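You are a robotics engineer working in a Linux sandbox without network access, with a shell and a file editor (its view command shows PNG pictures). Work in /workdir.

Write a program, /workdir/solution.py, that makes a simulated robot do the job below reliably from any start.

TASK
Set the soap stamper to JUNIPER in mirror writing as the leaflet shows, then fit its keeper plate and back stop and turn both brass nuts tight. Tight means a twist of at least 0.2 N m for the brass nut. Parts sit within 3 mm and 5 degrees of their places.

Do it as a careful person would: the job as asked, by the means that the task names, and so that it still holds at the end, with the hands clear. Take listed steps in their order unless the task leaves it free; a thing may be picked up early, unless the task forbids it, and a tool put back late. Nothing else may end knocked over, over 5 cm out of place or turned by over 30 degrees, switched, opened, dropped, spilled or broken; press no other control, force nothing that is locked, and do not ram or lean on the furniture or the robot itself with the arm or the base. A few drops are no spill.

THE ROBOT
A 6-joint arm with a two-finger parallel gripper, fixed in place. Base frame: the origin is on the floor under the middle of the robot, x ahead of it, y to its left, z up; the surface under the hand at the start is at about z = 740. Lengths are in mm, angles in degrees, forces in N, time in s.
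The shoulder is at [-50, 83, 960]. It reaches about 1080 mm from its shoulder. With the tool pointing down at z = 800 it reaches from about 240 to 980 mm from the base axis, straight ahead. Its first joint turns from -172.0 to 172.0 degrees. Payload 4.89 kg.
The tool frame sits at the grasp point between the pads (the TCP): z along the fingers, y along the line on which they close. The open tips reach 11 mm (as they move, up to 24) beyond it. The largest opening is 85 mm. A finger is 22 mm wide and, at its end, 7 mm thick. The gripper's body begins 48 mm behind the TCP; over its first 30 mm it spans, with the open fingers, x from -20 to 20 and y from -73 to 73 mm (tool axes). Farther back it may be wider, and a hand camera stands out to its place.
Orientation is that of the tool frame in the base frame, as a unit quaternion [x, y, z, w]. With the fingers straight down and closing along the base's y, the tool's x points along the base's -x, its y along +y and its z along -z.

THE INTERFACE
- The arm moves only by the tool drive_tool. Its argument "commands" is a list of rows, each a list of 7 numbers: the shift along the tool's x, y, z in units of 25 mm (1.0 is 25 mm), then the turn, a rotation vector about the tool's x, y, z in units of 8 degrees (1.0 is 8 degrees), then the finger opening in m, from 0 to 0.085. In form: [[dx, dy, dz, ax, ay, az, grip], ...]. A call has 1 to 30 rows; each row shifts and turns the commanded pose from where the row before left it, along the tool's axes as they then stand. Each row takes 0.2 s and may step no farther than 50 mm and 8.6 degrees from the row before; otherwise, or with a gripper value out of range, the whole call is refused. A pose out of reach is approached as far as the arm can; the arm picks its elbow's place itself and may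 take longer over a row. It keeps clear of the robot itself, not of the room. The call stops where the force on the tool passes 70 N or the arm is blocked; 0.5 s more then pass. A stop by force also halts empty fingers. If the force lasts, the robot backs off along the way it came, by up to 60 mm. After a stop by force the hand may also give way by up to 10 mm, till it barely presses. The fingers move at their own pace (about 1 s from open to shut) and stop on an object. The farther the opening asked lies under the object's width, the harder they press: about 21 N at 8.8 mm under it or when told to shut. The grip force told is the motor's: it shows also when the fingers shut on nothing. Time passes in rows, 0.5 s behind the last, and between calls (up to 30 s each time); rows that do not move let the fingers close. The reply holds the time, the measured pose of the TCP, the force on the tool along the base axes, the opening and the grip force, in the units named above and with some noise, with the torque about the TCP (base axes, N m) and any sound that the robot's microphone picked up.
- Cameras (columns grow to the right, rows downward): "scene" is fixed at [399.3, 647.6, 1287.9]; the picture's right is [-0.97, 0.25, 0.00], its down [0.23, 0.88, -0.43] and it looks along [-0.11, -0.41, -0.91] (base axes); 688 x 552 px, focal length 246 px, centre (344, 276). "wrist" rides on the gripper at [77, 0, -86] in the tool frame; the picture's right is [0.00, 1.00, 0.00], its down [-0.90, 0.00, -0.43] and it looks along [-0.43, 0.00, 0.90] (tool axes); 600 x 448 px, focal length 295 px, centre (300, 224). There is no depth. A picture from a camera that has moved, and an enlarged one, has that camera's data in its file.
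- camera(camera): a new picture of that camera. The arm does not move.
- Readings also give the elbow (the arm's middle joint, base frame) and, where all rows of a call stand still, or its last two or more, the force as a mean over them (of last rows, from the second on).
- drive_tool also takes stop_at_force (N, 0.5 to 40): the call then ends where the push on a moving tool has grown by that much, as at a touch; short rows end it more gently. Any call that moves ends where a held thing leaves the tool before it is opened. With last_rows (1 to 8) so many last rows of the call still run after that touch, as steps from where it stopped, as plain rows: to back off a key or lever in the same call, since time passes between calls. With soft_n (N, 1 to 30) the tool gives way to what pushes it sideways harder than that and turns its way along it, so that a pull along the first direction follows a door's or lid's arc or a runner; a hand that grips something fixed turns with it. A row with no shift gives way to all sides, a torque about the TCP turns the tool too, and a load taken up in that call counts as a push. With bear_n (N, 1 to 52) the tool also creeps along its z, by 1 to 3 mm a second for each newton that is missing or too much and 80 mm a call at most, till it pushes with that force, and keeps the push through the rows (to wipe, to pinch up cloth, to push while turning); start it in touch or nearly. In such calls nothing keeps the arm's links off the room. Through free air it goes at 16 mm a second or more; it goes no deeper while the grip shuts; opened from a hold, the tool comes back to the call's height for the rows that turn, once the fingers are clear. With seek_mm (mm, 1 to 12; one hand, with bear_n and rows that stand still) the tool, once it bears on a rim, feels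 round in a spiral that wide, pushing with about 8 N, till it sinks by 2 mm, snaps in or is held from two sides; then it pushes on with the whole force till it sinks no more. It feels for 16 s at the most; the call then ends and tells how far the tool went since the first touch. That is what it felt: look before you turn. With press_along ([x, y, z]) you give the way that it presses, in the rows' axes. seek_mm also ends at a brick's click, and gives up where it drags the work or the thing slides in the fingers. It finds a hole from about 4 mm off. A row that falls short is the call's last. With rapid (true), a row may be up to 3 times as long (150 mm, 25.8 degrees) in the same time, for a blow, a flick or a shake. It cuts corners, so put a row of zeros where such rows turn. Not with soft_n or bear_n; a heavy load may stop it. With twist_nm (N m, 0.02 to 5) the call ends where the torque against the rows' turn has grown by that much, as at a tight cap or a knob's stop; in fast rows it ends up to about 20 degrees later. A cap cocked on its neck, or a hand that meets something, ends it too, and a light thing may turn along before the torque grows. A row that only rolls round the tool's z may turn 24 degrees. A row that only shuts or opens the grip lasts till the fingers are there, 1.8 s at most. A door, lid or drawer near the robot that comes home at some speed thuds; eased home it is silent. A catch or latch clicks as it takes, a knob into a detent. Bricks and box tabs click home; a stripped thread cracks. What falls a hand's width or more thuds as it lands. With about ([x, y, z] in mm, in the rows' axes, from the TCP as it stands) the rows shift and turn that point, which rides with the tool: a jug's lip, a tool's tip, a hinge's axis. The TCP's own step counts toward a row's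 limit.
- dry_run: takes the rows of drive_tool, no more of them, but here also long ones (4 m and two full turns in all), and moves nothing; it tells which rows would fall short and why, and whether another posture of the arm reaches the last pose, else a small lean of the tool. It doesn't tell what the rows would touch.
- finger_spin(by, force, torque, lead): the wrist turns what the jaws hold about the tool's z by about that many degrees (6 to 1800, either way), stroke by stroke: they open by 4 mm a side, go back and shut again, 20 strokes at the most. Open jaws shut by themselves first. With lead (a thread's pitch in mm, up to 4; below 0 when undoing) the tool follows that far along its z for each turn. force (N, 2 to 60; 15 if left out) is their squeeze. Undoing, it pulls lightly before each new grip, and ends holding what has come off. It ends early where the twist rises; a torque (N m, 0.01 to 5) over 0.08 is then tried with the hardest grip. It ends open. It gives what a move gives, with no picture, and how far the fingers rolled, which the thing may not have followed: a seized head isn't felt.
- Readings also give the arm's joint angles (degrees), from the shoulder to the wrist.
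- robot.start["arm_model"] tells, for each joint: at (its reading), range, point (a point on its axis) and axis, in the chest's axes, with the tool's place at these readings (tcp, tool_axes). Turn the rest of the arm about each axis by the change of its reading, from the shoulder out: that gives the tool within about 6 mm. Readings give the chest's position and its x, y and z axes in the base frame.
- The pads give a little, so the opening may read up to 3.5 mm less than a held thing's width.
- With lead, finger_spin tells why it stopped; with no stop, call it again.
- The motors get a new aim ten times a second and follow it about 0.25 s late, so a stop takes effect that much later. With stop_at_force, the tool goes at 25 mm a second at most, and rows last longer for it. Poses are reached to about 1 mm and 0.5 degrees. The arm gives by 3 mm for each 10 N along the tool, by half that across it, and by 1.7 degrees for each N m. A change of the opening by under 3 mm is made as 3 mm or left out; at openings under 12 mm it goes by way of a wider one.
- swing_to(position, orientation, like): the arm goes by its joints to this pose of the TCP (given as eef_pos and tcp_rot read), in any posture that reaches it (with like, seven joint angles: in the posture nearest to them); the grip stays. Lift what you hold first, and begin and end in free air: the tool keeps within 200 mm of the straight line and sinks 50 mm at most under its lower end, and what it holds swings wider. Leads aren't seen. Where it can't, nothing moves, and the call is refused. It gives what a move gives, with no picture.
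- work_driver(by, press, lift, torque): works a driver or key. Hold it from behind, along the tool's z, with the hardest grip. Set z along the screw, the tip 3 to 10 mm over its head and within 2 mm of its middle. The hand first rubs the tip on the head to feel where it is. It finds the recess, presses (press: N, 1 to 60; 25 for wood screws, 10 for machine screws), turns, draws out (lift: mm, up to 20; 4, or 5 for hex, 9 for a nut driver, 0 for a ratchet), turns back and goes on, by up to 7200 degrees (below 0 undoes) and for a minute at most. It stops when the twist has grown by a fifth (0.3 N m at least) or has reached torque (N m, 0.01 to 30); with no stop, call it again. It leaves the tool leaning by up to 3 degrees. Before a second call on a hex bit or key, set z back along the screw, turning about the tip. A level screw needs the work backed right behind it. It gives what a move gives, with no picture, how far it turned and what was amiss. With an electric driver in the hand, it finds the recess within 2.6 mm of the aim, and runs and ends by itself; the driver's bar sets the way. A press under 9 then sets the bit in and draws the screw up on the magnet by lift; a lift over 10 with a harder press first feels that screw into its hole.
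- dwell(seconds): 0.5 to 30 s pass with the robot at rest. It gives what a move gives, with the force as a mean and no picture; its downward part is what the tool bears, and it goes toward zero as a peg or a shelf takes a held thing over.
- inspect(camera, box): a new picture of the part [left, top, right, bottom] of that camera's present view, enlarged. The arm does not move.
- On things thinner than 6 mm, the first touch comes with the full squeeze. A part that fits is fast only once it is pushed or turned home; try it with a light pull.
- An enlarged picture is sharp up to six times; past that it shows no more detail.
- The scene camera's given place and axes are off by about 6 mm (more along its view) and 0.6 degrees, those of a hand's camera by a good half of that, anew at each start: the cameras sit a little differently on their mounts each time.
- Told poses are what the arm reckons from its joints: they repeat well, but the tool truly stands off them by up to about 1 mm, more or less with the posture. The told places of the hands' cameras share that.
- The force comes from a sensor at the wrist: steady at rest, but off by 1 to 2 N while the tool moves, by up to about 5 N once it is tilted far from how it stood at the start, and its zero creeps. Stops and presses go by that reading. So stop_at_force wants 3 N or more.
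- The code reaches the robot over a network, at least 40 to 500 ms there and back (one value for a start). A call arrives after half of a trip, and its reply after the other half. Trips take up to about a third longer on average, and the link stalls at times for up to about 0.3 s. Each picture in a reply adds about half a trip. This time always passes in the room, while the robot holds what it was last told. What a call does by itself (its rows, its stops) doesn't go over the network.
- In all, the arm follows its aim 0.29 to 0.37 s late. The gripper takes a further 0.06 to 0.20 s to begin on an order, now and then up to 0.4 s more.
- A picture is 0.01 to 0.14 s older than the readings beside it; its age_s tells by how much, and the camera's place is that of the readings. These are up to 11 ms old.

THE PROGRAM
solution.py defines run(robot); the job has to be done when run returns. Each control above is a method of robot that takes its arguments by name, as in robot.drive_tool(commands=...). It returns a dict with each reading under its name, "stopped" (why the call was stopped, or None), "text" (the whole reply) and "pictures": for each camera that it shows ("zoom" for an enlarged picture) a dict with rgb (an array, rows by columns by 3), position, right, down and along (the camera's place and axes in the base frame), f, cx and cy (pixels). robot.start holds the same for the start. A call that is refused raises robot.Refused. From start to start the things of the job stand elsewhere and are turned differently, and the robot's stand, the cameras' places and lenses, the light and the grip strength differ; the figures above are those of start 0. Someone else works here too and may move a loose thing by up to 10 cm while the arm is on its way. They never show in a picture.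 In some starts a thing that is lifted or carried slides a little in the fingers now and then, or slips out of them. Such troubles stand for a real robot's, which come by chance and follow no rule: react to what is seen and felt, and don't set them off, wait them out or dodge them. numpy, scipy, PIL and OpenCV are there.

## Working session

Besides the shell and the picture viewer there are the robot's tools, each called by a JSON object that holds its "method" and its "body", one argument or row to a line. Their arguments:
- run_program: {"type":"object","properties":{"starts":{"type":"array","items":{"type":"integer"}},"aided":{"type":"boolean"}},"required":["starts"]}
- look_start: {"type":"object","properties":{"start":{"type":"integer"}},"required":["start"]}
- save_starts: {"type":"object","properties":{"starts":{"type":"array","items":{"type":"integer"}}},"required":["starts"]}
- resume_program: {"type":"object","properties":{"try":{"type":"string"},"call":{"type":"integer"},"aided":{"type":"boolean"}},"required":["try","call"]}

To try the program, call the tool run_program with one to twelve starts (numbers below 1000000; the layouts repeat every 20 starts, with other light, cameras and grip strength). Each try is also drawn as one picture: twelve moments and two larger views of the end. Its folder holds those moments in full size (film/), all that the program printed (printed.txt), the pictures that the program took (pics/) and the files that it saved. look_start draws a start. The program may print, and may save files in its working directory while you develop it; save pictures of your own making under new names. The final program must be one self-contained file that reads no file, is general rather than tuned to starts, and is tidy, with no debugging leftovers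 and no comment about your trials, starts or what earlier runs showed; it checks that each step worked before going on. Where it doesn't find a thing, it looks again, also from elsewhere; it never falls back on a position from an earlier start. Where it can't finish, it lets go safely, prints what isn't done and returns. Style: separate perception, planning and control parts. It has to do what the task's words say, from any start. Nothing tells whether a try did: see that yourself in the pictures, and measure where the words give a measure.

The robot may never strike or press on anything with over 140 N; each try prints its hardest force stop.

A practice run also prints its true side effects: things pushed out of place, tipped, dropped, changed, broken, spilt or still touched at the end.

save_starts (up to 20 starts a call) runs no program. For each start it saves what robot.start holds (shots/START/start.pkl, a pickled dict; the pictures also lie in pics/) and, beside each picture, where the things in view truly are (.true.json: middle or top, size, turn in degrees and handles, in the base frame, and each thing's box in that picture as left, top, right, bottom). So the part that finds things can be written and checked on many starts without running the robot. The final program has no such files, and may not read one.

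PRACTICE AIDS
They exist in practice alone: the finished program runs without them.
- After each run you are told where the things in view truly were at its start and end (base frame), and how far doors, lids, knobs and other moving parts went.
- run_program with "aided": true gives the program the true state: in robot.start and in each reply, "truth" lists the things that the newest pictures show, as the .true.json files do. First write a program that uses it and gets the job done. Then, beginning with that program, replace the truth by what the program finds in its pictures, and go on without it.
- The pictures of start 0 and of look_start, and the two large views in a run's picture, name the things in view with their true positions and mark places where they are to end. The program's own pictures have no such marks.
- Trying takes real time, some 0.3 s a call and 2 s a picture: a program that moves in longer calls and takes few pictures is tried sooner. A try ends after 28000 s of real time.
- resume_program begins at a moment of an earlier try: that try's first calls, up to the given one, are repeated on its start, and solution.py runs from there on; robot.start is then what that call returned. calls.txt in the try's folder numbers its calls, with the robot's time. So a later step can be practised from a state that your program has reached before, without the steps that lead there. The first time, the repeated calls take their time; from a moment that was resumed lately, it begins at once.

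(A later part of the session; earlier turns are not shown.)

```bash
cd /workdir && cat src/40_planning.py
```

```text
# =============================================================================
# Planning
# =============================================================================

DOWN = pose(axes=np.diag([-1.0, 1.0, -1.0]))        # fingers down, the camera on the robot's side
HOVER = 55.0            # so far back from a grasp, the camera looks straight at the thing
CARRYING_HEIGHT = 43.0  # of a thing's underside over the table
STRAY = 1.1             # of the fingertips from the line along which they are to come down
TIP_CLEARANCE = 1.8     # of the fingertips over the surface that a thing rests on


class Kinematics:
    """The arm's six joints, from the model that the robot gives."""

    def __init__(self, start):
        model = start["arm_model"]
        chest = pose(start["chest position"], np.transpose(start["chest axes"]))
        self.moving = [low < high for low, high in model["range"]]
        self.rest, limits, points, axes = (np.array(model[key], float)[self.moving] for key in ("at", "range", "point", "axis"))
        self.points, self.axes = apply(chest, points), unit(axes @ chest[:3, :3].T)
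        self.tool = chest @ pose(model["tcp"], np.transpose(model["tool_axes"]))
        self.low, self.high = limits[:, 0] + 3, limits[:, 1] - 3
        self.low[2], self.low[4], self.high[4] = 15, 20, 160        # away from a straight elbow or wrist

    def chain(self, joints):
        """The tool's pose, and each joint's point and axis."""
        T, points, axes = np.eye(4), [], []
        for point, axis, change in zip(self.points, self.axes, joints - self.rest):
            points.append(apply(T, point))
            axes.append(T[:3, :3] @ axis)
            T = T @ turn(axis, change, point)
        return T @ self.tool, np.array(points), np.array(axes)

    def solve(self, goal, seed=None, slack=0.0):
        """Joint angles for a tool pose in the arm's usual posture, or None where there are none."""
        if seed is None:
            joints = self.rest.copy()
            joints[0] += heading(goal[:3, 3] - self.points[0]) - heading(self.tool[:3, 3] - self.points[0])
            R = self.chain(joints)[0][:3, :3].T @ goal[:3, :3]
            joints[5] += math.degrees(math.atan2(R[1, 0] - R[0, 1], R[0, 0] + R[1, 1]))
        else:
            joints = seed.copy()
        for _ in range(25):
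            T, points, axes = self.chain(joints)
            error = np.r_[goal[:3, 3] - T[:3, 3], 200 * rotvec_of(goal[:3, :3] @ T[:3, :3].T)]
            if np.linalg.norm(error) < 0.5:
                if seed is None:
                    joints[5] = (joints[5] + 180) % 360 - 180
                return joints if ((joints > self.low - slack) & (joints < self.high + slack)).all() else None
            J = np.c_[np.cross(axes, T[:3, 3] - points), 200 * axes].T
            step = np.degrees(np.linalg.solve(J.T @ J + 25 * np.eye(6), J.T @ error))
            joints += step / max(1.0, np.abs(step).max() / 20)
        return None

    def spheres(self, joints):
        """Centres and radii of spheres that cover the forearm and the wrist."""
        T, points, _ = self.chain(joints)
        bends = [*points[2:5], apply(T, (0, 0, -242))]
        links = np.vstack([np.linspace(a, b, count) for a, b, count in zip(bends, bends[1:], (6, 3, 3))])
        body = apply(T, [(0, 0, z) for z in (-115, -145, -185)])
        return np.vstack([links, body]), np.r_[np.full(len(links), 72.0), 46.0, 48.0, 52.0]


@functools.lru_cache(maxsize=None)
def hand_points(opening):
    """Points all over the gripper, and the room that each wants; the fingertips want some only sideways."""
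    points, room = [], []
    for k, box in enumerate(hand_boxes(opening)):
        spacing, margin = (3.8, 0.0) if k < 4 else (9.0, 4.0) if k < 8 else (12.0, 6.0)
        ranges = np.reshape(box, (3, 2)) + (0 if margin else np.outer((1, 1, 0), (-STRAY, STRAY)))
        grid = np.array(list(itertools.product(*(np.linspace(a, b, math.ceil((b - a) / spacing) + 1) for a, b in ranges))))
        points.append(grid[np.isclose(grid[:, :, None], ranges).any((1, 2))])
        room.append(np.full(len(points[-1]), margin))
    return np.vstack(points), np.concatenate(room)


class Grasp:
    """A way to hold a thing: the tool's pose in the thing's frame, and the width between the pads."""

    def __init__(self, tool, width, drawback=0.0):
        self.tool, self.width, self.drawback = tool, width, drawback
        self.opening = width + 16       # before the fingers shut


def grasp_at(tip, approach, closing, width, drawback=0.0):
    axes = np.column_stack([np.cross(closing, approach), closing, approach])
    return Grasp(pose(np.asarray(tip, float) - fingertip(width) * approach, axes), width, drawback)


def twins(thing, T):
    """The poses in which a thing would look and work just as in pose T."""
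    if thing.kind is NUT:
        if abs(T[2, 2]) < 0.9:
            return [T @ turn(Z, heading(np.cross(T[2, :3], Z)))]
        return [T @ turn(Z, a) for a in range(0, 180, 15)]
    if thing.kind is BLOCK and thing.letter not in tuple(SAME_UPSIDE_DOWN):
        return [T]
    return [T, T @ turn(Z, 180)]


def fitting_grasps(kind):
    """The grasps with which a kind of part can be put in its place."""
    if kind is BLOCK:       # by the neck, with the pads clear of the block before it; best seen from that side
        return [grasp_at((-4.8, 0, SHOULDER_TOP + 2), -Z, way * Y, NECK_DEPTH, 0.2 * (1 + way)) for way in (-1, 1)]
    if kind is PLATE:       # by its long edges, with the tips just above its underside
        return [grasp_at((0, 0, 1.0), -Z, way * Y, PLATE_WIDTH) for way in (-1, 1)]
    if kind is NUT:         # by the head, with the tips above the letters once it is down
        return [grasp_at((0, 0, COLLAR_TOP + up), -Z, way * Y, NUT_WIDTH, up / 10) for up in (1, 3.5) for way in (-1, 1)]
    return [grasp_at((0, 0, 34 + 11 * abs(math.sin(math.radians(slant)))), turn(Y, slant)[:3, :3] @ -Z, way * Y,
                     STOP_THICKNESS, abs(slant) / 50)       # by its faces, above the plate; slanting where it stands on end
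            for slant in (0, 15, -15, 28, -28, 38, -38) for way in (-1, 1)]


# The pairs of opposite faces by which a thing can be moved: the axis through
# them, their distance and the part of the plane midway that the pads should cover.
FACES = {
    BLOCK: [(Y, BLOCK_DEPTH, (-7, 7, 0, 0, 0, SHOULDER_TOP)), (X, BLOCK_WIDTH, (0, 0, -9, 9, 0, NECK_TOP)),
            (Z, BLOCK_TOP, (-5, 5, -7, 7, 13.5, 13.5)), (Y, NECK_DEPTH, (-7, 7, 0, 0, SHOULDER_TOP + 3, NECK_TOP))],
    NUT: [(X, NUT_WIDTH, (0, 0, -4, 4, COLLAR_TOP, NUT_TOP)), (Z, NUT_TOP, (-7, 7, -7, 7, 9.5, 9.5))],
    STOP: [(Y, STOP_THICKNESS, (-12, 12, 0, 0, 20, 40)),
           *((Z, STOP_TOP - PEG_LENGTH, (x - 12, x + 12, -7, 7, 30, 30)) for x in (0, 12, -12))],
    PLATE: [(Y, PLATE_WIDTH, (-11, 11, 0, 0, 0, 3)),
            *((Y, PLATE_WIDTH / 2 - 10, (-11, 11, y, y, 0, 3)) for y in (16, -16))],      # one finger in its window
}
# The directions of a thing that may be set upwards, with the number of turns that it then still needs.
STANCES = {
    BLOCK: [(Z, 0), (X, 1), (-X, 1), (Y, 1), (-Y, 1), (-Z, 2)],
    NUT: [(Z, 0), (Y, 1), (-Y, 1), (-Z, 2)],
    STOP: [(Z, 0.8), (X, 1), (-X, 1), (Y, 2), (-Y, 2)],
    PLATE: [(Z, 0)],
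}


def face_grasps(kind, face, approach, closing, ups, firmness):
    """Grasps on a face with the tips off the ground whichever of `ups` is up, the firmest first.

    They cover at least `firmness` times as much of the face as the best of them.
    """
    _, width, box = face
    samples = np.array(list(itertools.product(*(np.linspace(a, b, 9 if b > a else 1) for a, b in np.reshape(box, (3, 2))))))
    across, tips = np.cross(closing, approach), []
    clearance = TIP_CLEARANCE / (2.5 if kind is PLATE else 1)       # the pads need all of its thin edge
    for offset in (0, 2, -2, 4, -4, 7, -7, 10, -10):
        start = samples.mean(0) + offset * across
        heights = [start @ up - 11 * abs(across @ up) - (kind.corners @ up).min() - clearance for up in ups]
        deepest = min(9.0, *(height / -(approach @ up) for height, up in zip(heights, ups)))
        for short in (0, 3, 6, 8.5):
            tip = start + (deepest - short) * approach
            covered = np.mean((np.abs((samples - tip) @ across) <= 11) & ((samples - tip) @ approach <= 0))
            tips.append((covered - (abs(offset) + short) / 200, tip))
    tips.sort(key=lambda item: -item[0])
    return [grasp_at(tip, approach, closing, width) for covered, tip in tips if covered > max(0.18, firmness * tips[0][0])]


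def lean_cost(approach, closing, up):
    """How awkward a leaning hand is; with the camera on its low side it cannot lean as far."""
    lean = angle_between(-approach, up)
    limit = 68 if np.cross(closing, approach) @ up > 0 else 42
    return (lean / limit) ** 2 if lean <= limit else math.inf


def slants(kind, axis, up, below):
    """The ways to turn a thing about the axis on which the fingers shut, so that fewer than `below` turns are left.

    Each is a cost, the approach and closing directions, the direction that ends upwards and the turns left.
    """
    if abs(axis @ up) > 0.6:
        return
    for angle, side, (new_up, turns) in itertools.product(range(-66, 67, 6), (1, -1), STANCES[kind]):
        if turns < below and abs(new_up @ axis) < 0.1:
            approach = turn(axis, angle)[:3, :3] @ -new_up
            cost = 3 * turns + 1.2 * lean_cost(approach, side * axis, up) + lean_cost(approach, side * axis, new_up)
            if cost < math.inf:
                yield cost, approach, side * axis, new_up, turns


class Planner:
    """Chooses grasps, viewpoints and paths that keep the arm clear of what is known."""

    def __init__(self, world, kinematics, mount):
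        self.world, self.kinematics, self.mount = world, kinematics, mount

    def room(self, points, margins, but=(), table=True):
        """The least distance of points from the table and the things on it, less the points' margins."""
        margins = np.broadcast_to(margins, len(points))
        least = (points[:, 2] - margins).min() - self.world.table if table else math.inf
        for thing in self.world.things:
            near = np.linalg.norm(points - thing.middle, axis=1) - margins < thing.kind.radius + 25
            if thing not in but and near.any():
                least = min(least, (thing.kind.distance(apply(inverse(thing.pose), points[near])) - margins[near]).min())
        return least

    def clearance(self, tool, opening, joints=None, but=(), load=None):
        """The room round the hand, with what it holds (shape, pose in the hand) and, given the joints, the arm."""
        points, margins = hand_points(round(opening))
        parts = [(apply(tool, points), margins)]
        if load:
            parts.append((apply(tool @ load[1], load[0].points), np.zeros(len(load[0].points))))
        if joints is not None:
            parts.append(self.kinematics.spheres(joints))
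        return self.room(*(np.concatenate(column) for column in zip(*parts)), but)

    def allows(self, tool, opening, room=0.5, but=()):
        """Whether the arm reaches a pose and has room there."""
        if self.clearance(tool, opening, but=but) < room:
            return False
        joints = self.kinematics.solve(tool)
        return joints is not None and self.room(*self.kinematics.spheres(joints), but) >= room

    def can_grasp(self, T, grasp, thing):
        """Whether the hand can come down on a thing at pose T and shut; the grasp's opening is set to suit."""
        tool = T @ grasp.tool
        plays = [play for play in (16, 11, 7, 5)        # with others, a finger would land on another part of it
                 if thing.kind.distance(apply(grasp.tool, hand_points(round(grasp.width + play))[0])).min() > 0.8]
        if not (5 in plays and self.allows(tool, grasp.width, 0.3, [thing]) and
                self.allows(tool @ shift(z=-HOVER), grasp.width + 16, 5, [thing])):
            return False
        for play in plays[:-1]:
            grasp.opening = grasp.width + play
            if all(self.clearance(tool @ shift(z=-back), grasp.opening, but=[thing]) >= 0.3 for back in (0, 8, 18, 32)):
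                return True
        return False

    def fitting(self, thing, start, seat):
        """A twin of a thing's pose and a grasp with which it can be taken from there and put on a seat."""
        options, seat = [], self.world.bed.pose @ seat.pose
        for T in twins(thing, start):
            for grasp in fitting_grasps(thing.kind):
                lean = lean_cost(*(T @ grasp.tool)[:3, [2, 1]].T, Z)
                if lean < math.inf and abs((T @ grasp.tool)[2, 1]) < 0.5:
                    backward = (T @ grasp.tool)[0, 0] + (seat @ grasp.tool)[0, 0] * (thing.kind is not NUT)
                    options.append((grasp.drawback + lean + 0.05 * backward, T, grasp))
        row = [thing, *(block for block in self.world.all(BLOCK) if block.seat)]     # the grasps are made to clear it
        for _, T, grasp in sorted(options, key=lambda option: option[0]):
            tool = seat @ grasp.tool
            if thing.kind is not NUT and not all(self.allows(lifted(tool, up), grasp.width, -1, row) for up in (0, HOVER)):
                continue
            if self.can_grasp(T, grasp, thing):
                return T, grasp
        return None

    def free_sites(self, moved):
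        """Open places on the mat for a thing that is moved, the most open and nearest first."""
        table_map = self.world.map
        places = table_map.points[::6, ::6][table_map.inland[::6, ::6] > 45]
        points = np.c_[places, np.full(len(places), self.world.table + 5)]
        free = np.minimum(table_map.at(table_map.bare, places) + 20, 130.0)
        for thing in self.world.things:
            if thing is not moved:
                free = np.minimum(free, thing.kind.distance(apply(inverse(thing.pose), points)))
        reach = np.linalg.norm(places - self.kinematics.points[0, :2], axis=1)
        cost = np.linalg.norm(places - moved.middle[:2], axis=1) - 3 * free + 2 * np.maximum(np.abs(reach - 560) - 150, 0)
        sites = []
        for i in np.argsort(cost):
            if free[i] > min(moved.kind.radius, 55) + 22 and all(np.linalg.norm(places[i] - site) > 70 for site in sites):
                sites.append(places[i])
        return sites[:10]

    def placings(self, thing, grasp, up):
        """Poses on the open mat in which a thing can be set down with its direction `up` upwards."""
        level = swing(up, Z) if up[2] > -0.99 else turn(X, 180)
        level = lifted(level, self.world.table - thing.kind.lowest(level))
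        tool, middle = level @ grasp.tool, apply(level, thing.kind.middle)
        points, margins = hand_points(round(grasp.width))
        spare = (apply(tool, points)[:, 2] - margins).min() - self.world.table - 0.1
        for site in self.free_sites(thing) if spare > -1.5 else ():
            outward = heading(site - self.kinematics.points[0, :2])
            for aside in (0, 45, -45, 90, -90, 135, -135, 180):
                spin = turn(Z, outward + 180 + aside - heading(tool[:3, 0] * np.sign(tool[2, 0] + 0.1)), middle)
                T = shift(*(site - middle[:2])) @ spin @ level
                there, outline = T @ grasp.tool, apply(lifted(T, 0.5), thing.kind.points)
                if (self.world.map.at(self.world.map.inland, outline).min() > 8 and self.room(outline, 15, [thing], False) > 0 and
                        self.allows(there, grasp.width, min(0.3, spare), [thing]) and
                        all(self.allows(step, grasp.width + 16, 1, [thing]) for step in (there @ shift(z=-HOVER), lifted(there, 40)))):
                    yield T

    def turning(self, thing, start, below=math.inf, firmnesses=(0.75, 0)):
        """A way to bring a thing at a pose nearer to standing upright in the open, with fewer than `below` turns left.

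        It is a twin pose, a grasp and a pose on the mat from which the rest can be done; None if there is none.
        """
        options = []
        for T in twins(thing, start)[:None if thing.kind is NUT else 1]:
            for rank, face in enumerate(FACES[thing.kind]):
                options += [(cost + 0.1 * rank, T, face, *rest) for cost, *rest in slants(thing.kind, face[0], T[2, :3], below)]
        options.sort(key=lambda option: option[0])
        for firmness, (_, T, face, approach, closing, up, turns) in itertools.product(firmnesses, options):
            grasps = face_grasps(thing.kind, face, approach, closing, [T[2, :3], up], firmness)
            if not grasps or self.kinematics.solve(T @ grasps[0].tool) is None:
                continue
            grasp = next((grasp for grasp in grasps if self.can_grasp(T, grasp, thing)), None)
            for goal in itertools.islice(self.placings(thing, grasp, up), 8) if grasp else ():
                on_end = thing.kind is STOP and turns == 1      # a slanting grasp takes it to its seat from there
                if turns < 1 or (self.fitting(thing, goal, STOP_SEAT) if on_end else self.turning(thing, goal, turns, [firmness])):
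                    return T, grasp, goal
        return None

    def obstacle(self, thing):
        """A loose part of the job without which there would be room to move a thing; None if there is none."""
        others = [other for other in self.world.things if other is not thing and other.kind in (BLOCK, NUT, STOP) and
                  not other.seat and other.letter in (None, *WORD) and np.linalg.norm(other.middle - thing.middle) < 120]
        removed, plan = [], None
        for other in sorted(others, key=lambda other: np.linalg.norm(other.middle - thing.middle)):
            if not plan:
                self.world.forget(other)
                removed.append(other)
                plan = self.turning(thing, thing.pose)
        self.world.things += removed
        return next((other for other in reversed(removed) if plan and self.turning(other, other.pose)), None)

    def pusher(self, thing, way, distance):
        """A pose from which the shut fingers can push a thing through its middle, as low as there is room for."""
        tips, bottom = hand_points(0)[0], thing.kind.lowest(thing.pose)
        for height, side in itertools.product((TIP_CLEARANCE, 5, 8, 11, 15, 20), (0, 180)):
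            over = shift(*thing.middle[:2], bottom + height + fingertip(0)) @ turn(Z, heading(way) + side) @ DOWN
            poses = [shift(*-back * way) @ over for back in np.arange(thing.kind.radius + 20, 0, -1.5)]
            low, high = ([thing.kind.distance(apply(inverse(thing.pose) @ lifted(T, up), tips)).min() for T in poses] for up in (0, 3))
            if min(high) > 0:
                return None
            start = poses[max(0, np.argmax(np.less(low, 3)) - 1)]
            if (all(self.clearance(shift(*along * way) @ start, 0, but=[thing]) > 0.8 for along in range(0, distance + 9, 5)) and
                    all(self.allows(shift(*along * way + up * Z) @ start, 0, 0.8, [thing])
                        for along in (0, distance + 4) for up in (0, 20, HOVER))):
                return start
        return None

    def push(self, thing):
        """The tool's first and last pose for a push that frees a thing for a grasp, or failing that moves it; or None."""
        points = apply(lifted(thing.pose, 1.5), thing.kind.points)
        contact = min(0.0, self.room(points, 0, [thing])) - 0.3
        flattest = min(thing.pose[:3, :3].T, key=lambda axis: round(abs(axis[2]), 1))
        ways, fallback = [turn(Z, heading(flattest) + angle)[:3, 0] for angle in (0, 180, 90, 270, 45, 135, 225, 315)], None
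        for distance in (20, 40, 65, 100, 140):
            ways = [way for way in ways if self.world.map.at(self.world.map.inland, thing.middle + distance * way) > 45 and
                    all(self.room(points + along * way, 0, [thing]) > contact for along in range(5, distance + 1, 5))]
            for way in ways:
                if (start := self.pusher(thing, way, distance)) is not None:
                    plan = start, shift(*(distance + 4) * way) @ start
                    fall = next((down for down in range(40) if self.room(points + distance * way - down * Z, 0, [thing]) < 1.6), 0)
                    if self.turning(thing, shift(*distance * way - fall * Z) @ thing.pose):
                        return plan
                    fallback = plan if distance <= 40 or not fallback else fallback
        return fallback

    def burdens(self, thing):
        """The small things that lean on a thing or lie over it."""
        return [other for other in self.world.things
                if other is not thing and other.kind in (BLOCK, NUT, STOP) and not other.seat and other.tilt > 3 and
                any(thing.kind.distance(apply(inverse(lifted(thing.pose, up)), apply(other.pose, other.kind.points))).min() < 1
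                    for up in range(2, 40, 4))]

    def viewpoints(self, point, distance, azimuths, leans):
        """Free tool poses whose camera looks at a point from one of the azimuths."""
        for azimuth, lean in itertools.product(azimuths, leans):
            tool = turn(Z, azimuth - 180) @ turn(Y, -lean) @ DOWN
            tool[:3, 3] = point - apply(tool @ self.mount.true, (0, 0, distance))
            if self.allows(tool, 85, 15):
                yield tool

    def traverse(self, start, goal, joints, opening, load, but):
        """Poses along a straight line on which the wrist turns the way that its joints allow; None if blocked."""
        first, last = self.kinematics.solve(start, joints, slack=3), self.kinematics.solve(goal)
        if first is None or last is None:
            return None
        count = math.ceil(max(gap_between(start, goal)[0] / 30, np.abs(last - first)[3:].max() / 7.5, 1))
        path, axis = [], self.kinematics.points[0]
        for share in np.arange(1, count + 1) / count:
            joints = first + share * (last - first)
            T, position = self.kinematics.chain(joints)[0], start[:3, 3] + share * (goal[:3, 3] - start[:3, 3])
            T = turn(Z, heading(position - axis) - heading(T[:3, 3] - axis)) @ T
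            T = goal if share == 1 else pose(position, T[:3, :3])
            joints = self.kinematics.solve(T, joints, slack=2.5)
            if joints is None or self.clearance(T, opening, joints, but, load) < (12 if share < 1 else 2):
                return None
            path.append(T)
        return path

    def route(self, start, joints, goal, opening, load=None, but=()):
        """Legs that lead up, across and down to a pose, as low as there is room for; none if there is no way."""
        joints = np.array(joints)[self.kinematics.moving]
        inward = (start[:3, 3] + goal[:3, 3]) / 2
        inward[0] = min(inward[0], 480)
        lowest = 0.0
        if load and gap_between(start, goal)[0] > 30:       # carry it over any block that may have been missed
            lowest = max(T[2, 3] + self.world.table + CARRYING_HEIGHT - load[0].lowest(T @ load[1]) for T in (start, goal))
        for detour, rise in itertools.product((False, True), (0, 15, 30, 50, 80, 130, 200)):
            height = max(min(start[2, 3], goal[2, 3]), lowest) + rise
            a, b = (lifted(T, max(0, height - T[2, 3])) for T in (start, goal))
            if self.clearance(a, opening, but=but, load=load) < 6:
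                continue
            stops = [a, pose((*inward[:2], max(a[2, 3], b[2, 3])), DOWN[:3, :3]), b] if detour else [a, b]
            legs = [self.traverse(p, q, self.kinematics.solve(p) if k else joints, opening, load, but)
                    for k, (p, q) in enumerate(zip(stops, stops[1:]))]
            if all(legs):
                return [[a]] * int(a[2, 3] > start[2, 3]) + legs + [[goal]] * int(b[2, 3] > goal[2, 3])
        return []
```

```bash
cd /workdir && cat src/70_job.py
```

```text
# =============================================================================
# The job: doing
# =============================================================================

SNUG = 0.08                     # N m at which a nut has met something
TIGHT = (0.32, 0.26, 0.23, 0.21)    # N m; the lower ones for fingers that slip before the higher
RUN_DOWN = 1700                 # so far a nut turns on its stud and is still loose
TRIES = 20                      # for each step


class Hand:
    """Takes things, sets them down and lowers them into seats."""

    def __init__(self, scout):
        self.scout, self.world, self.pilot = scout, scout.world, scout.pilot
        self.arm, self.planner = self.pilot.arm, self.pilot.planner
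        self.fumbles = 0        # failed grasps in a row

    # -- taking and setting down ----------------------------------------------

    def reach_for(self, thing, grasp, track):
        """Bring the open fingers down round a thing, seen anew by `track`; returns where they should then be."""
        arm = self.arm
        for _ in range(3):
            planned = thing.pose @ grasp.tool
            self.pilot.go(planned @ shift(z=-HOVER), grasp.opening)
            track(thing)
            goal = thing.pose @ grasp.tool
            if gap_between(planned, goal)[0] < 4:
                break
        arm.move([goal @ shift(z=-42)])
        if arm.feel(goal @ shift(z=-20), 7, step=5) > 6 or arm.feel(goal, 7, step=4) > 3:
            arm.move([goal @ shift(z=-HOVER)], step=15)
            if not thing.seat:
                self.scout.lose(thing)
            raise Mishap(f"the fingers met something at the {thing.name}")
        return goal

    def take(self, thing, T, grasp, measure=False):
        """Grasp and lift a thing, given the twin pose that the grasp is meant for."""
        arm = self.arm
        if self.fumbles >= 3 and (plan := self.planner.push(thing)):
            self.fumbles = 0
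            self.push(thing, *plan)
            raise Mishap(f"the {thing.name} could not be held where it lay, and was pushed aside")
        self.fumbles += 1
        thing.pose = T
        goal = self.reach_for(thing, grasp, self.scout.track)
        arm.fingers(grasp.width - 12)
        missed = (inverse(arm.pose) @ goal)[:3, 3] * (1, 0, 1)
        arm.load, arm.hold, arm.width = thing, shift(*missed) @ inverse(grasp.tool), arm.gap
        if not -4.5 < arm.gap - grasp.width < 2.5 or (measure and not self.scout.track_load(self.scout.load_views(), False)):
            self.let_go(grasp.opening)
            self.scout.lose(thing)
            raise Mishap(f"the fingers missed the {thing.name}")
        arm.move([lifted(arm.pose, 18)], step=6)
        self.fumbles = 0

    def let_go(self, opening=0.0):
        """Open the fingers and draw them back along their length."""
        arm = self.arm
        arm.load = None
        arm.fingers(max(opening, arm.gap + 12))
        arm.move([arm.pose @ shift(z=-HOVER)], step=15)

    def set_down(self, T):
        """Put what the hand holds on the mat at a pose, and see how it has come to rest."""
        arm, thing = self.arm, self.arm.load
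        self.pilot.go(lifted(T, 30) @ inverse(arm.hold))
        arm.move([lifted(T, 14) @ inverse(arm.hold)], step=8)
        arm.feel(lifted(T, -4) @ inverse(arm.hold), 3)
        self.let_go()
        self.world.forget(thing)
        if not self.scout.glance(apply(T, thing.kind.middle), [thing.kind]):
            self.scout.lose(thing)

    def push(self, thing, start, end):
        """Slide a thing along with the shut fingers, which go from one pose to the other."""
        arm = self.arm
        self.pilot.go(lifted(start, HOVER))
        arm.fingers(0)
        if arm.feel(start, 7, step=4) < 3:
            arm.feel(end, 10, step=4)
            thing.pose = shift(*(arm.pose - start)[:2, 3]) @ thing.pose
            arm.move([shift(*4 * unit((start - end)[:3, 3])) @ arm.pose], step=4)
        arm.move([lifted(arm.pose, HOVER)], step=15)
        self.scout.lose(thing)

    def turn_up(self, thing):
        """Move a thing to the open mat, as far upright as one grasp turns it.

        Where the hand cannot get at it, move what is in the way, or else push it. Returns whether anything could be done.
        """
        if plan := self.planner.turning(thing, thing.pose):
            T, grasp, goal = plan
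            self.take(thing, T, grasp)
            self.set_down(goal)
        elif obstacle := self.planner.obstacle(thing):
            self.turn_up(obstacle)
        elif plan := self.planner.push(thing):
            self.push(thing, *plan)
        else:
            return False
        return True

    def get_clear(self):
        """Rise from wherever a mishap has left the hand, and put what it holds on the mat."""
        arm = self.arm
        if arm.pose[2, 3] < self.world.table + 130:
            arm.move([lifted(arm.pose, 35)], step=8)
        if arm.load:
            grasp, thing = Grasp(inverse(arm.hold), arm.width), arm.load
            ups = sorted((up for up, _ in STANCES[thing.kind]), key=lambda up: -up @ thing.pose[2, :3])
            for up in ups:
                for goal in self.planner.placings(thing, grasp, up):
                    return self.set_down(goal)
            raise Mishap(f"there is no place to put the {thing.name}")

    def put_down_here(self):
        """Lower what the hand holds until it rests on something, and let go."""
        self.arm.feel(lifted(self.arm.pose, self.world.table - self.arm.pose[2, 3]), 3, step=4)
        self.let_go()

    # -- lowering parts into seats, given as poses in the bed's frame -----------

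    def tool_for(self, seat, up=0.0):
        """The tool's pose that brings the thing in the hand to a seat, or so far above it."""
        return lifted(self.world.bed.pose @ seat, up) @ inverse(self.arm.hold)

    def height_over(self, seat):
        return self.arm.load.pose[2, 3] - (self.world.bed.pose @ seat)[2, 3]

    def line_up(self, seat, height):
        """Hold the part over its seat and measure it and the bed from there."""
        arm, scout, thing = self.arm, self.scout, self.arm.load
        for _ in range(4):
            self.pilot.go(self.tool_for(seat, height))
            views = scout.load_views()
            if not scout.track_load(views, True):
                raise Mishap(f"the {thing.name} has shifted in the hand")
            if not scout.track_bed(views if len(views) > 1 else [*views, scout.eyes.wide()]):
                scout.find_bed()
                continue
            distance, angle = gap_between(arm.pose, self.tool_for(seat, height))
            if distance < 5 and angle < 4:
                arm.move([self.tool_for(seat, height - 1)], step=5)
                return
        raise Mishap(f"the {thing.name} could not be lined up")

    def lower(self, seat, heights, force):
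        """Lower the part towards a seat step by step; returns how far above the seat it is then.

        The steps do not turn the tool: the wrist's joints stick, and would jump.
        """
        arm = self.arm
        for height in heights:
            for _ in range(2):
                way = lifted(self.world.bed.pose @ seat, height)[:3, 3] - arm.load.pose[:3, 3]
                if arm.feel(shift(*way) @ arm.pose, force) < 1.5 or self.height_over(seat) < 1:
                    break
            if self.height_over(seat) > max(height, 0) + 2:
                break
        return self.height_over(seat)

    def insert(self, seat, rim, end, force):
        """Lower the part through an opening `rim` above its seat to `end` above it, feeling for the way where it catches."""
        deep_enough = max(0.3 * rim, 0.5 * (rim + end) if end > 2 else 0)
        if self.lower(seat, (rim + 4, rim + 1.5, end), force) > deep_enough:
            self.arm.seek(force + 2, 2.5)
        if self.height_over(seat) > deep_enough:
            raise Jammed(f"the {self.arm.load.name} did not go in")


class Job:
    """The steps of the task."""

    def __init__(self, robot):
        self.refused = robot.Refused
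        self.world = World(table=740.0)
        self.arm = Arm(robot)
        self.eyes = Eyes(robot, self.arm)
        self.planner = Planner(self.world, Kinematics(robot.start), self.eyes.mount)
        self.pilot = Pilot(self.arm, self.planner)
        self.scout = Scout(self.world, self.eyes, self.pilot)
        self.hand = Hand(self.scout)
        self.surveyed = False
        self.row_in_doubt = False
        self.tight = set()          # nuts

    # -- choosing a part and putting it in its place ----------------------------

    def candidate(self, seat):
        """The likeliest loose thing for a seat; a lying block with its letter unread may be any."""
        things = [thing for thing in self.world.all(seat.kind) if not thing.seat and
                  (thing.letter == seat.letter or (thing.letter is None and (thing.tilt > 45 or not thing.sure)))]
        return max(things, key=lambda thing: (thing.letter == seat.letter, thing.score), default=None)

    def strays(self):
        """The loose things that lie on the bed, from its left end on."""
        things = [(self.world.on_bed(thing)[:3, 3], thing) for thing in self.world.things if thing.kind in SMALL and not thing.seat]
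        return [thing for (x, y, _), thing in sorted(things, key=lambda item: item[0][0]) if abs(x) < 110 and abs(y) < 50]

    def adopt(self):
        """Count a fitting that is found in its place as fitted; returns whether there was one."""
        for seat in (PLATE_SEAT, *NUT_SEATS, STOP_SEAT):
            for thing in self.world.all(seat.kind):
                if thing.sure and not thing.seat and not self.world.seated(seat) and self.world.sits(thing, seat):
                    thing.seat = seat
                    return True
        return False

    def install(self, seat):
        """Find a seat's part and put it there, or else do one of the things that have to come first."""
        self.scout.look_for_lost()
        for thing in self.strays():
            if not thing.sure:
                self.scout.make_sure(thing)
        if not self.candidate(seat) and any(map(self.hand.turn_up, self.strays())):     # they may hide it
            return
        if seat is PLATE_SEAT:      # the back stop may be leaning on the plate
            self.scout.find(lambda: self.world.one(STOP))
        thing = self.scout.find(lambda: self.candidate(seat))
        if self.adopt() or (thing.letter != seat.letter and self.scout.read(thing)):
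            return
        in_the_way = self.planner.burdens(thing) + self.strays()
        for other in in_the_way if in_the_way != [thing] else ():
            if self.hand.turn_up(other):
                return
        if thing.letter == seat.letter and (plan := self.planner.fitting(thing, thing.pose, seat)):
            self.hand.take(thing, *plan, measure=True)
            {BLOCK: self.put_block, PLATE: self.put_plate, NUT: self.put_nut, STOP: self.put_stop}[seat.kind](seat)
        elif not self.hand.turn_up(thing):
            thing.sure = False
            raise Mishap(f"the {thing.name} cannot be reached")

    def leave(self, seat):
        """Let go of a part on its seat, draw back and see that it sits there."""
        world, thing = self.world, self.arm.load
        local = world.on_bed(thing)
        self.hand.let_go()
        thing.pose, thing.seat = world.bed.pose @ shift(*local[:2, 3], seat.pose[2, 3]) @ turn(Z, heading(local[:3, 0])), seat
        self.scout.follow_bed()
        self.scout.track(thing)
        if not world.sits(thing, seat):
            thing.seat = None
            raise Jammed(f"the {thing.name} does not sit right")

    def row_end(self):
        """Where along the pocket the blocks that are in it end."""
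        row = [self.world.on_bed(block)[0, 3] for block in self.world.all(BLOCK) if block.seat]
        return min(row) - BLOCK_WIDTH / 2 if row else POCKET_END

    def put_block(self, seat):
        """Lower a block a little apart from the one before it, then slide it up to that one."""
        hand, arm, block = self.hand, self.arm, self.arm.load
        end = self.row_end()
        play = end + POCKET_END - BLOCK_WIDTH
        apart, entry = (shift(end - BLOCK_WIDTH / 2 - gap, 0, BED_TOP) for gap in (2.3, min(2.3, play / 2)))
        hand.line_up(apart, BLOCK_TOP + 4)
        hand.lower(apart, [NECK_TOP - 3], 6)
        hand.insert(entry, FRAME_TOP - BED_TOP, 1.0, 7)
        if seat is not BLOCK_SEATS[-1]:
            if hand.height_over(seat.pose) < 0.5 or arm.stopped:
                arm.move([lifted(arm.pose, 1.2)])       # off the pocket's floor, whose friction would feel like the next block
            short = seat.pose[0, 3] - self.world.on_bed(block)[0, 3]
            arm.feel(shift(*self.world.bed.pose[:3, 0] * (short + 1.2)) @ arm.pose, 5, step=1)
        self.leave(seat)
        self.row_in_doubt = seat is BLOCK_SEATS[-1]
        if seat is BLOCK_SEATS[-2] and self.row_end() + POCKET_END < BLOCK_WIDTH + 0.6:
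            block.seat = None
            raise Mishap("the row leaves no room for the last block")

    def check_row(self):
        """Read the row; a block that is not as it should be, and all after it, count as loose again."""
        row = [block for block in map(self.world.seated, BLOCK_SEATS) if block]
        doubtful = self.scout.unconfirmed(row)
        for block in row[min(map(row.index, doubtful), default=len(row)):]:
            block.seat = None
        self.row_in_doubt = False

    def put_plate(self, seat):
        self.hand.line_up(seat.pose, STUD_TOP - FRAME_TOP + 9)
        self.hand.insert(seat.pose, STUD_TOP - FRAME_TOP, -1.5, 6)
        self.leave(seat)

    def put_stop(self, seat):
        self.pilot.go(self.hand.tool_for(seat.pose, STUD_TOP + NUT_TOP))       # it comes down beside the nuts: look first
        self.scout.follow_bed()
        self.hand.line_up(seat.pose, PEG_LENGTH + 14)
        self.hand.insert(seat.pose, PEG_LENGTH, -2.0, 8)
        self.leave(seat)

    # -- the nuts ---------------------------------------------------------------

    def facing_base(self, T, tool):
        """A nut's pose T turned about its axis so that a tool that holds it has its camera towards the robot."""
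        return T @ turn(Z, self.pilot.azimuth_of_base(T[:3, 3]) - heading((T @ tool)[:3, 0]))

    def put_nut(self, seat):
        """Set a nut on its stud and run it most of the way down."""
        hand, arm, nut, bed = self.hand, self.arm, self.arm.load, self.world.bed
        place = inverse(bed.pose) @ self.facing_base(bed.pose @ seat.pose, inverse(arm.hold))
        stud = STUD_TOP - place[2, 3]
        hand.line_up(place, stud + 12)
        hand.insert(place, stud, stud - 6, 4)
        nut.seat, arm.load, rolled = seat, None, 0
        while rolled < RUN_DOWN - 90 and not (rolled and arm.stopped):
            rolled += max(arm.spin(RUN_DOWN - rolled, torque=SNUG), 200)
        nut.pose = lifted(nut.pose, -THREAD_PITCH * rolled / 360)
        hand.let_go()
        self.scout.track_nut(nut)

    def tighten(self, seat):
        """Turn a nut until it holds the torque, and see that it is then down on the plate."""
        hand, arm, nut = self.hand, self.arm, self.world.seated(seat)
        grasp = fitting_grasps(NUT)[0]
        nut.pose = self.facing_base(nut.pose, grasp.tool)
        hand.reach_for(nut, grasp, self.scout.track_nut)
        nut.pose = lifted(nut.pose, -THREAD_PITCH * arm.spin(1080, torque=SNUG) / 360)
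        holds = bool(arm.stopped) and any(arm.twist_to(torque) for torque in TIGHT)
        hand.let_go()
        height = self.scout.track_nut(nut)
        if holds and height < 1.5:
            self.tight.add(nut)
        elif holds:         # it binds on the way: ease it back before the next try
            hand.reach_for(nut, grasp, self.scout.track_nut)
            arm.spin(-360)
            hand.let_go()

    # -- the whole --------------------------------------------------------------

    def survey(self):
        self.scout.survey()
        self.surveyed = True

    def undone(self):
        """What is not done yet, in order, each with the action that takes it further."""
        steps = [] if self.surveyed else [("the parts are not found", self.survey)]
        steps += [("the word is not checked", self.check_row)] * self.row_in_doubt
        steps += [(f"the {seat.name} is not in place", functools.partial(self.install, seat))
                  for seat in (*BLOCK_SEATS, PLATE_SEAT, *NUT_SEATS, STOP_SEAT) if not self.world.seated(seat)]
        return steps + [(f"the {seat.name} is not tight", functools.partial(self.tighten, seat))
                        for seat in NUT_SEATS if self.world.seated(seat) not in self.tight]

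    def attempt(self, *actions):
        """Run actions until one of them goes wrong; returns whether none did."""
        try:
            for action in actions:
                action()
        except (Mishap, self.refused) as mishap:
            print("Mishap:", mishap)
            if isinstance(mishap, Slipped):
                self.scout.lose(mishap.thing)
            if isinstance(mishap, Jammed) and not self.world.seated(PLATE_SEAT):
                self.row_in_doubt = True
            return False
        return True

    def park(self):
        self.pilot.go(shift(430, self.arm.pose[1, 3], self.world.table + 280) @ DOWN)

    def run(self):
        tries, well = collections.Counter(), True
        while (steps := self.undone()) and tries[steps[0][0]] < TRIES:
            lack, action = steps[0]
            tries[lack] += 1
            well = self.attempt(action) if well else self.attempt(self.hand.get_clear, action)
        if not well and not self.attempt(self.hand.get_clear) and self.arm.load:
            self.attempt(self.hand.put_down_here)
        self.attempt(self.park)
        print("Not done: " + "; ".join(lack for lack, _ in steps) if steps else "The stamper is set and its nuts are tight.")


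def run(robot):
    Job(robot).run()
```

```bash
cd /workdir && cat src/60_scout.py
```

```text
class Pilot:
    """Takes the arm along planned ways."""

    def __init__(self, arm, planner):
        self.arm, self.planner = arm, planner

    def azimuth_of_base(self, point):
        return heading(self.planner.kinematics.points[0] - point)

    def try_to_go(self, goal, opening=None):
        """Go to a pose if there is a free way; an empty hand takes its new opening once it has risen."""
        arm = self.arm
        load = (arm.load.kind, arm.hold) if arm.load else None
        legs = self.planner.route(arm.pose, arm.joints, goal, max(arm.gap, opening or 0), load, [arm.load])
        for leg in legs:
            rising = len(leg) == 1 < len(legs) and leg[0][2, 3] > arm.pose[2, 3]
            if opening is not None and not rising:
                arm.opening = opening
            arm.move(leg, 25 if arm.load else 40)
        return bool(legs)

    def go(self, goal, opening=None):
        if not self.try_to_go(goal, opening):
            raise Mishap("there is no free way for the arm")

    def aim_camera(self, point, distance, azimuth, leans=(0, 15, 30)):
        """Bring the camera to look at a point from about an azimuth; returns whether there was room for that."""
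        azimuths = [azimuth + change for change in (0, 20, -20, 45, -45, 75, -75)]
        goals = itertools.islice(self.planner.viewpoints(point, distance, azimuths, leans), 4)
        return any(self.try_to_go(goal, None if self.arm.load else 85) for goal in goals)


# =============================================================================
# The job: looking
# =============================================================================

SMALL = (BLOCK, NUT, STOP)


class Scout:
    """Looks round with the wrist camera and keeps the world up to date."""

    def __init__(self, world, eyes, pilot):
        self.world, self.eyes, self.pilot, self.arm = world, eyes, pilot, pilot.arm
        self.dismissed = []         # places that looked like a thing but were none
        self.last_seen = []         # where the things lost last used to be
        self.newly_lost = False     # whether the last of those has not been looked for yet
        self.searched_out = False   # whether the hardest search of the whole table has been in vain

    # -- the first look round -------------------------------------------------

    def overview(self, shifted=0.0):
        """Wide pictures of the whole work place, from high above it."""
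        lanes = [-100 + shifted, 230 + shifted, 550 + shifted][::1 if self.arm.pose[1, 3] < 230 else -1]
        views = []
        for x, y in [(470, y) for y in lanes] + [(640, y) for y in lanes[::-1]]:
            self.pilot.go(shift(x, y, self.world.table + 330) @ DOWN, 85)
            views.append(self.eyes.wide())
        return views

    def survey(self):
        """Find the large things, calibrate the camera on the bed, and find the small things round the boards."""
        world, views = self.world, []
        for shifted in (0, -150):
            views += self.overview(shifted)
            world.things = []
            find_fixtures(world, views)
            if all(world.one(kind) for kind in (BED, PLATE, TYPE_BOARD, FITTINGS_BOARD)):
                break
        if not world.bed:
            raise Mishap("the bed is not to be seen")
        self.calibrate()
        for thing in world.things:
            if thing.kind is not BED:
                shown = best_views(views, thing.middle, thing.kind.radius, 3)
                start = lifted(thing.pose, world.table - world.told_table)
                found = fit(thing.kind, start, shown, (9, 5, 2.5, 1), (30, 30, 0.01, 0.01, 0.01, 30), slide=1.0)
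                thing.pose, thing.score, thing.sure = found.pose, found.score, found.score > CONFIRMED
        for place in self.round_boards():
            self.look_over(place)

    def calibrate(self):
        """Find the camera's mounting error and the table's height from pictures taken all round the bed."""
        bed, views = self.world.bed, []
        for azimuth, lean in ((180, 22), (270, -18), (5, 0), (95, -18), (140, 10)):
            if self.pilot.aim_camera(bed.middle, 270, azimuth, (lean, 0, 15)):
                views.append(self.eyes.close(bed.middle, 125))
        for reach in ((12, 8, 5, 3), (2, 1.2, 0.7, 0.7)):
            start = lifted(bed.pose, self.world.table - bed.pose[2, 3])
            found = fit(BED, start, views, reach, (30, 30, 0.7, 0.1, 0.1, 30), slide=0.3, mount=self.eyes.mount)
            bed.pose = found.pose
        if found.score < 0.5:
            raise Mishap("the camera could not be calibrated")
        self.world.table = bed.pose[2, 3]

    # -- finding small things -------------------------------------------------

    def round_boards(self):
        """Places to look at so as to see the boards and what lies beside them."""
        boards = [thing.middle for thing in self.world.things if thing.kind in (TYPE_BOARD, FITTINGS_BOARD)]
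        places = [middle + (-10, side * 80, 0) for middle in boards for side in (-1, 1)]
        return sorted(places, key=lambda place: place[1])

    def kinds_sought(self):
        return [kind for kind, count in zip(SMALL, (99, 2, 1)) if sum(thing.sure for thing in self.world.all(kind)) < count]

    def look_over(self, place, azimuth=180, effort=0, enough=lambda: False):
        """Look at a place and enter the things round it that are not known yet.

        Effort 1 also searches on the bed and the plate; effort 2 examines every mark that fits nothing.
        """
        world = self.world
        if not self.pilot.aim_camera(place, 370, azimuth):
            return
        view = self.eyes.wide()
        if not world.one(PLATE) and (patch := red_patch(world, view)) is not None:
            self.examine(patch, [PLATE])
            if enough() or not self.pilot.aim_camera(place, 370, azimuth):
                return
            view = self.eyes.wide()
        busy = view.silhouette([(thing.kind, thing.pose) for thing in world.things if thing.kind in (BED, PLATE)], 2)
        unfitting = []
        for pixel in unexplained_spots(world, view):
            point = view.on_plane(pixel, world.floor(view.on_plane(pixel, world.table + 15)) + 12)
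            known = view.silhouette([(thing.kind, thing.pose) for thing in world.things if thing.kind in SMALL], 3)
            column, row = pixel.astype(int)
            if (np.linalg.norm((point - place)[:2]) > 230 or known[row, column] or (busy[row, column] and not effort) or
                    any(np.linalg.norm(point - other) < 12 for other in self.dismissed)):
                continue
            if not self.glance(point, self.kinds_sought()):
                unfitting.append(point)
            if (thing := enough()) and thing.sure:
                break
        for thing in sorted(world.things, key=lambda thing: -thing.score):
            if thing.kind in SMALL and not thing.sure:
                self.make_sure(thing)
        for point in unfitting:
            if effort < 2 or enough() or not self.examine(point, self.kinds_sought()):
                self.dismissed.append(point)

    def enter(self, thing):
        """Add a thing to the world unless it is a known one."""
        others = [other for other in self.world.things if other.kind in SMALL and thing.kind in SMALL]
        if all(other.kind.distance(apply(inverse(other.pose), thing.middle)) > 3 for other in others):
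            return self.world.add(thing)
        return None

    def glance(self, point, kinds):
        """Enter what one enlarged picture from here shows at a point; only plainly upright things are then sure."""
        thing = recognise(self.world, point, [self.eyes.close(point, max(55, kinds[-1].radius))], kinds)
        if thing is None:
            return None
        thing.sure = bool(thing.score > 0.72 and thing.tilt < 3 and (thing.letter or thing.kind is NUT))
        return self.enter(thing)

    def examine(self, point, kinds):
        """Look closely from two sides at what lies at a point, in whatever pose, and enter it."""
        radius, views = max(kind.radius for kind in kinds), []
        for aside in (-45, 45):
            if self.pilot.aim_camera(point, 200 + radius, self.pilot.azimuth_of_base(point) + aside, (8, 20, 32, 0)):
                views.append(self.eyes.close(point, 1.2 * radius + 20))
        thing = recognise(self.world, point, views, kinds, anyhow=True) if len(views) > 1 else None
        if thing is None or thing.score < CONFIRMED + 0.08 * (thing.shape is BLOCK):     # a shadow may pass for a blank block
            return None
        thing.sure = True
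        return self.enter(thing)

    def make_sure(self, thing):
        """Replace a doubtful thing by what a close look shows."""
        self.world.forget(thing)
        others = [kind for kind in self.kinds_sought() if kind is not thing.kind]
        if not (self.examine(thing.middle, [thing.kind]) or (others and self.examine(thing.middle, others))):
            self.dismissed.append(thing.middle)

    def read(self, block):
        """Look at the face of a lying block from its side; returns whether its letter could be read."""
        face = apply(block.pose, (0, 0, BLOCK_TOP))
        if abs(block.pose[2, 2]) < 0.6 and self.pilot.aim_camera(face, 220, heading(block.pose[:3, 2]), (25, 12, 0)):
            view = self.eyes.close(block.middle, 40)
            found = fit(BLOCK, block.pose, [view], (2, 1, 0.7), RESTING, screens=self.world.items([block], face, 60))
            reading = read_letter(found.pose, view)
            if reading and all(other.letter != reading[0] for other in self.world.things):
                block.letter, block.pose = reading
        return block.letter is not None

    def lose(self, thing):
        self.world.forget(thing)
        self.last_seen, self.newly_lost = [np.r_[thing.middle[:2], self.world.table], *self.last_seen[:1]], True

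    def searches(self):
        """Places to look at, with an azimuth and an effort: the likeliest first."""
        for (azimuth, effort), place in itertools.product(((110, 1), (180, 1), (250, 2)), self.last_seen):
            self.dismissed = []
            yield place, azimuth, effort
        table_map = self.world.map
        grid = [np.r_[place, self.world.table] for place in table_map.points[::55, ::55].reshape(-1, 2)
                if table_map.at(table_map.inland, place) > 0]
        for azimuth, effort in () if self.searched_out else ((180, 1), (130, 2), (230, 2)):
            self.dismissed = []
            for place in self.round_boards() + grid:
                yield place, azimuth, effort
            for thing in self.world.things:     # one of them may have been taken for something else
                thing.sure = thing.sure and (thing.seat is not None or thing.kind not in SMALL)
        self.searched_out, self.last_seen = True, []

    def look_for_lost(self):
        if self.newly_lost:
            self.newly_lost, self.dismissed = False, []
            self.look_over(self.last_seen[0], 180, 1)

    def find(self, choose):
        """The thing that `choose` picks from the world, looking further and harder until there is one."""
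        searches = self.searches()
        while True:
            thing = choose()
            if thing and thing.sure:
                return thing
            if thing:
                self.make_sure(thing)
            elif search_ := next(searches, None):
                self.look_over(*search_, enough=choose)
            else:
                raise Mishap("it is not to be found")

    # -- following what is known ----------------------------------------------

    def track(self, thing):
        """Fit a thing's pose anew in a close picture; it is lost if it is not where it was."""
        view = self.eyes.close(thing.middle, thing.kind.radius + 12)
        screens = self.world.items([thing], thing.middle, 60)
        found = fit(thing.shape, thing.pose, [view], (3, 1.5, 0.7), RESTING, screens=screens)
        thing.score = found.score
        if found.score < CONFIRMED:
            self.lose(thing)
            raise Mishap(f"the {thing.name} is not where it was")
        thing.pose = found.pose
        if thing.kind is STOP and upside_down(thing.pose, [view], screens):
            thing.pose, thing.seat = turned_over(STOP, thing.pose), None
            raise Mishap("the back stop is the other way round")

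    def track_nut(self, nut):
        """Measure how far a nut on its stud is above its seat; it counts as loose again if it does not show there."""
        self.follow_bed()
        seat, view = self.world.bed.pose @ nut.seat.pose, self.eyes.close(nut.middle, NUT.radius + 14)
        screens = self.world.items([nut], nut.middle, 60)
        fits = [fit(NUT, lifted(seat, up), [view], (2, 1, 0.7), (play, play, 10, 0.2, 0.2, 1), screens=screens)
                for up in range(0, 13, 3) for play in (0.2, 0.6)]
        found = max(fits, key=lambda found: found.evidence)
        nut.score = found.score
        if found.score < CONFIRMED:
            nut.seat, nut.sure = None, False
            raise Mishap("the nut does not show on its stud")
        nut.pose = pose(found.pose[:3, 3], nut.pose[:3, :3])
        return found.pose[2, 3] - seat[2, 3]

    def unconfirmed(self, row):
        """Those blocks of the row that no view shows on their seats with their letters the right way up.

        Each block takes the letter and the pose that are read from it; one that cannot be read is no longer sure.
        """
        world, doubtful, read = self.world, list(row), []
        for aside in (0, 70, -70):
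            middle = apply(world.bed.pose, (0, 0, BED_TOP + BLOCK_TOP))
            if doubtful and self.pilot.aim_camera(middle, 210, self.pilot.azimuth_of_base(middle) + aside, (-10, 0, 15)):
                self.follow_bed()
                view = self.eyes.close(apply(world.bed.pose, (0, 0, BED_TOP + BLOCK_TOP)), 60)
                for block in list(doubtful):
                    found = fit(block.shape, block.pose, [view], (2, 1, 0.7), RESTING, screens=world.items([block], block.middle, 60))
                    if reading := read_letter(found.pose, view):
                        block.letter, block.pose = reading
                        read.append(block)
                        if world.sits(block, block.seat):
                            doubtful.remove(block)
        for block in row:
            block.sure = block in read
        return doubtful

    def move_bed(self, T):
        bed = self.world.bed
        for thing in self.world.things:
            if thing.seat:
                thing.pose = T @ self.world.on_bed(thing)
        bed.pose = T

    def track_bed(self, views):
        """Fit the bed's pose anew; returns whether it is still about where it was."""
        bed = self.world.bed
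        level = shift(*bed.pose[:2, 3], self.world.table) @ turn(Z, heading(bed.pose[:3, 0]))
        screens = [(thing.kind, thing.pose) for thing in self.world.things if thing.seat or thing is self.arm.load]
        found = fit(BED, level, views, (5, 2.5, 1.2, 0.6), (30, 30, 0.5, 0.15, 0.15, 30), screens=screens, slide=0.05)
        bed.score = found.least
        if found.least > CONFIRMED:
            self.move_bed(found.pose)
        return found.least > CONFIRMED

    def find_bed(self):
        """Look for the bed round where it was; it is taken not to have been turned right round."""
        bed = self.world.bed
        before, middle = bed.pose, bed.middle
        for azimuth in (180, 120, 240, 60, 300):
            if self.pilot.aim_camera(middle, 400, azimuth):
                places = [middle + (x, y, 0) for x in (-55, 55) for y in (-55, 55)]
                found = find_level(BED, places, self.world.table, [self.eyes.wide()])
                if found and found.score > 0.4:
                    self.move_bed(found.pose @ turn(Z, 0 if found.pose[:3, 0] @ before[:3, 0] > 0 else 180))
                    if self.track_bed([self.eyes.close(bed.middle, 130)]):
                        return
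                    self.move_bed(before)
        raise Mishap("the bed is not to be found")

    def follow_bed(self):
        """Fit the bed's pose anew from where the hand is, to which it returns if it has to look from elsewhere."""
        if not self.track_bed([self.eyes.wide()]):
            before, here = self.world.bed.pose, self.arm.pose
            self.find_bed()
            self.pilot.go(self.world.bed.pose @ inverse(before) @ here)

    def track_load(self, views, carried):
        """Measure how the thing in the hand sits; returns whether it could be made out.

        Pictures from one place tell distance badly, so each measurement leaves the thing one way to be off:
        where it still rests, across the fingers; once it has been carried, downwards, and it may have pivoted.
        """
        arm, thing = self.arm, self.arm.load
        closing, tip = arm.pose[:3, 1], apply(arm.pose, (0, 0, fingertip(arm.gap) - 5))
        across = unit(np.cross(closing, Z))
        frame = np.column_stack([across, closing, np.cross(across, closing)])
        spread = (0.12, 0.5, 3, 0.3, 1, 0.5) if carried else (3, 1, 0.12, 0.3, 1, 0.5)
        steady = best = fit(thing.shape, thing.pose, views, (2, 1, 0.6), spread, frame, slide=0.05)
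        for drop, angle in itertools.product((0, 3, 6), (-12, 0, 12)) if carried else ():
            start = shift(z=-drop) @ turn(closing, angle, tip) @ thing.pose
            found = fit(thing.shape, start, views, (2.5, 1.2, 0.6), (0.25, 0.5, 3, 0.3, 15, 0.5), frame, slide=0.05)
            if found.evidence > max(best.evidence, 1.25 * steady.evidence + 3):
                best = found
        thing.score = best.score
        if best.score > 0.45:
            thing.pose, arm.hold = best.pose, inverse(arm.pose) @ best.pose
        return best.score > 0.45

    def load_views(self):
        """Pictures of the thing in the hand and of what lies under it."""
        thing = self.arm.load
        close = self.eyes.close(thing.middle - (0, 0, 10), min(thing.kind.radius, 50) + 22)
        return [close, self.eyes.wide()] if thing.kind is PLATE else [close]
```

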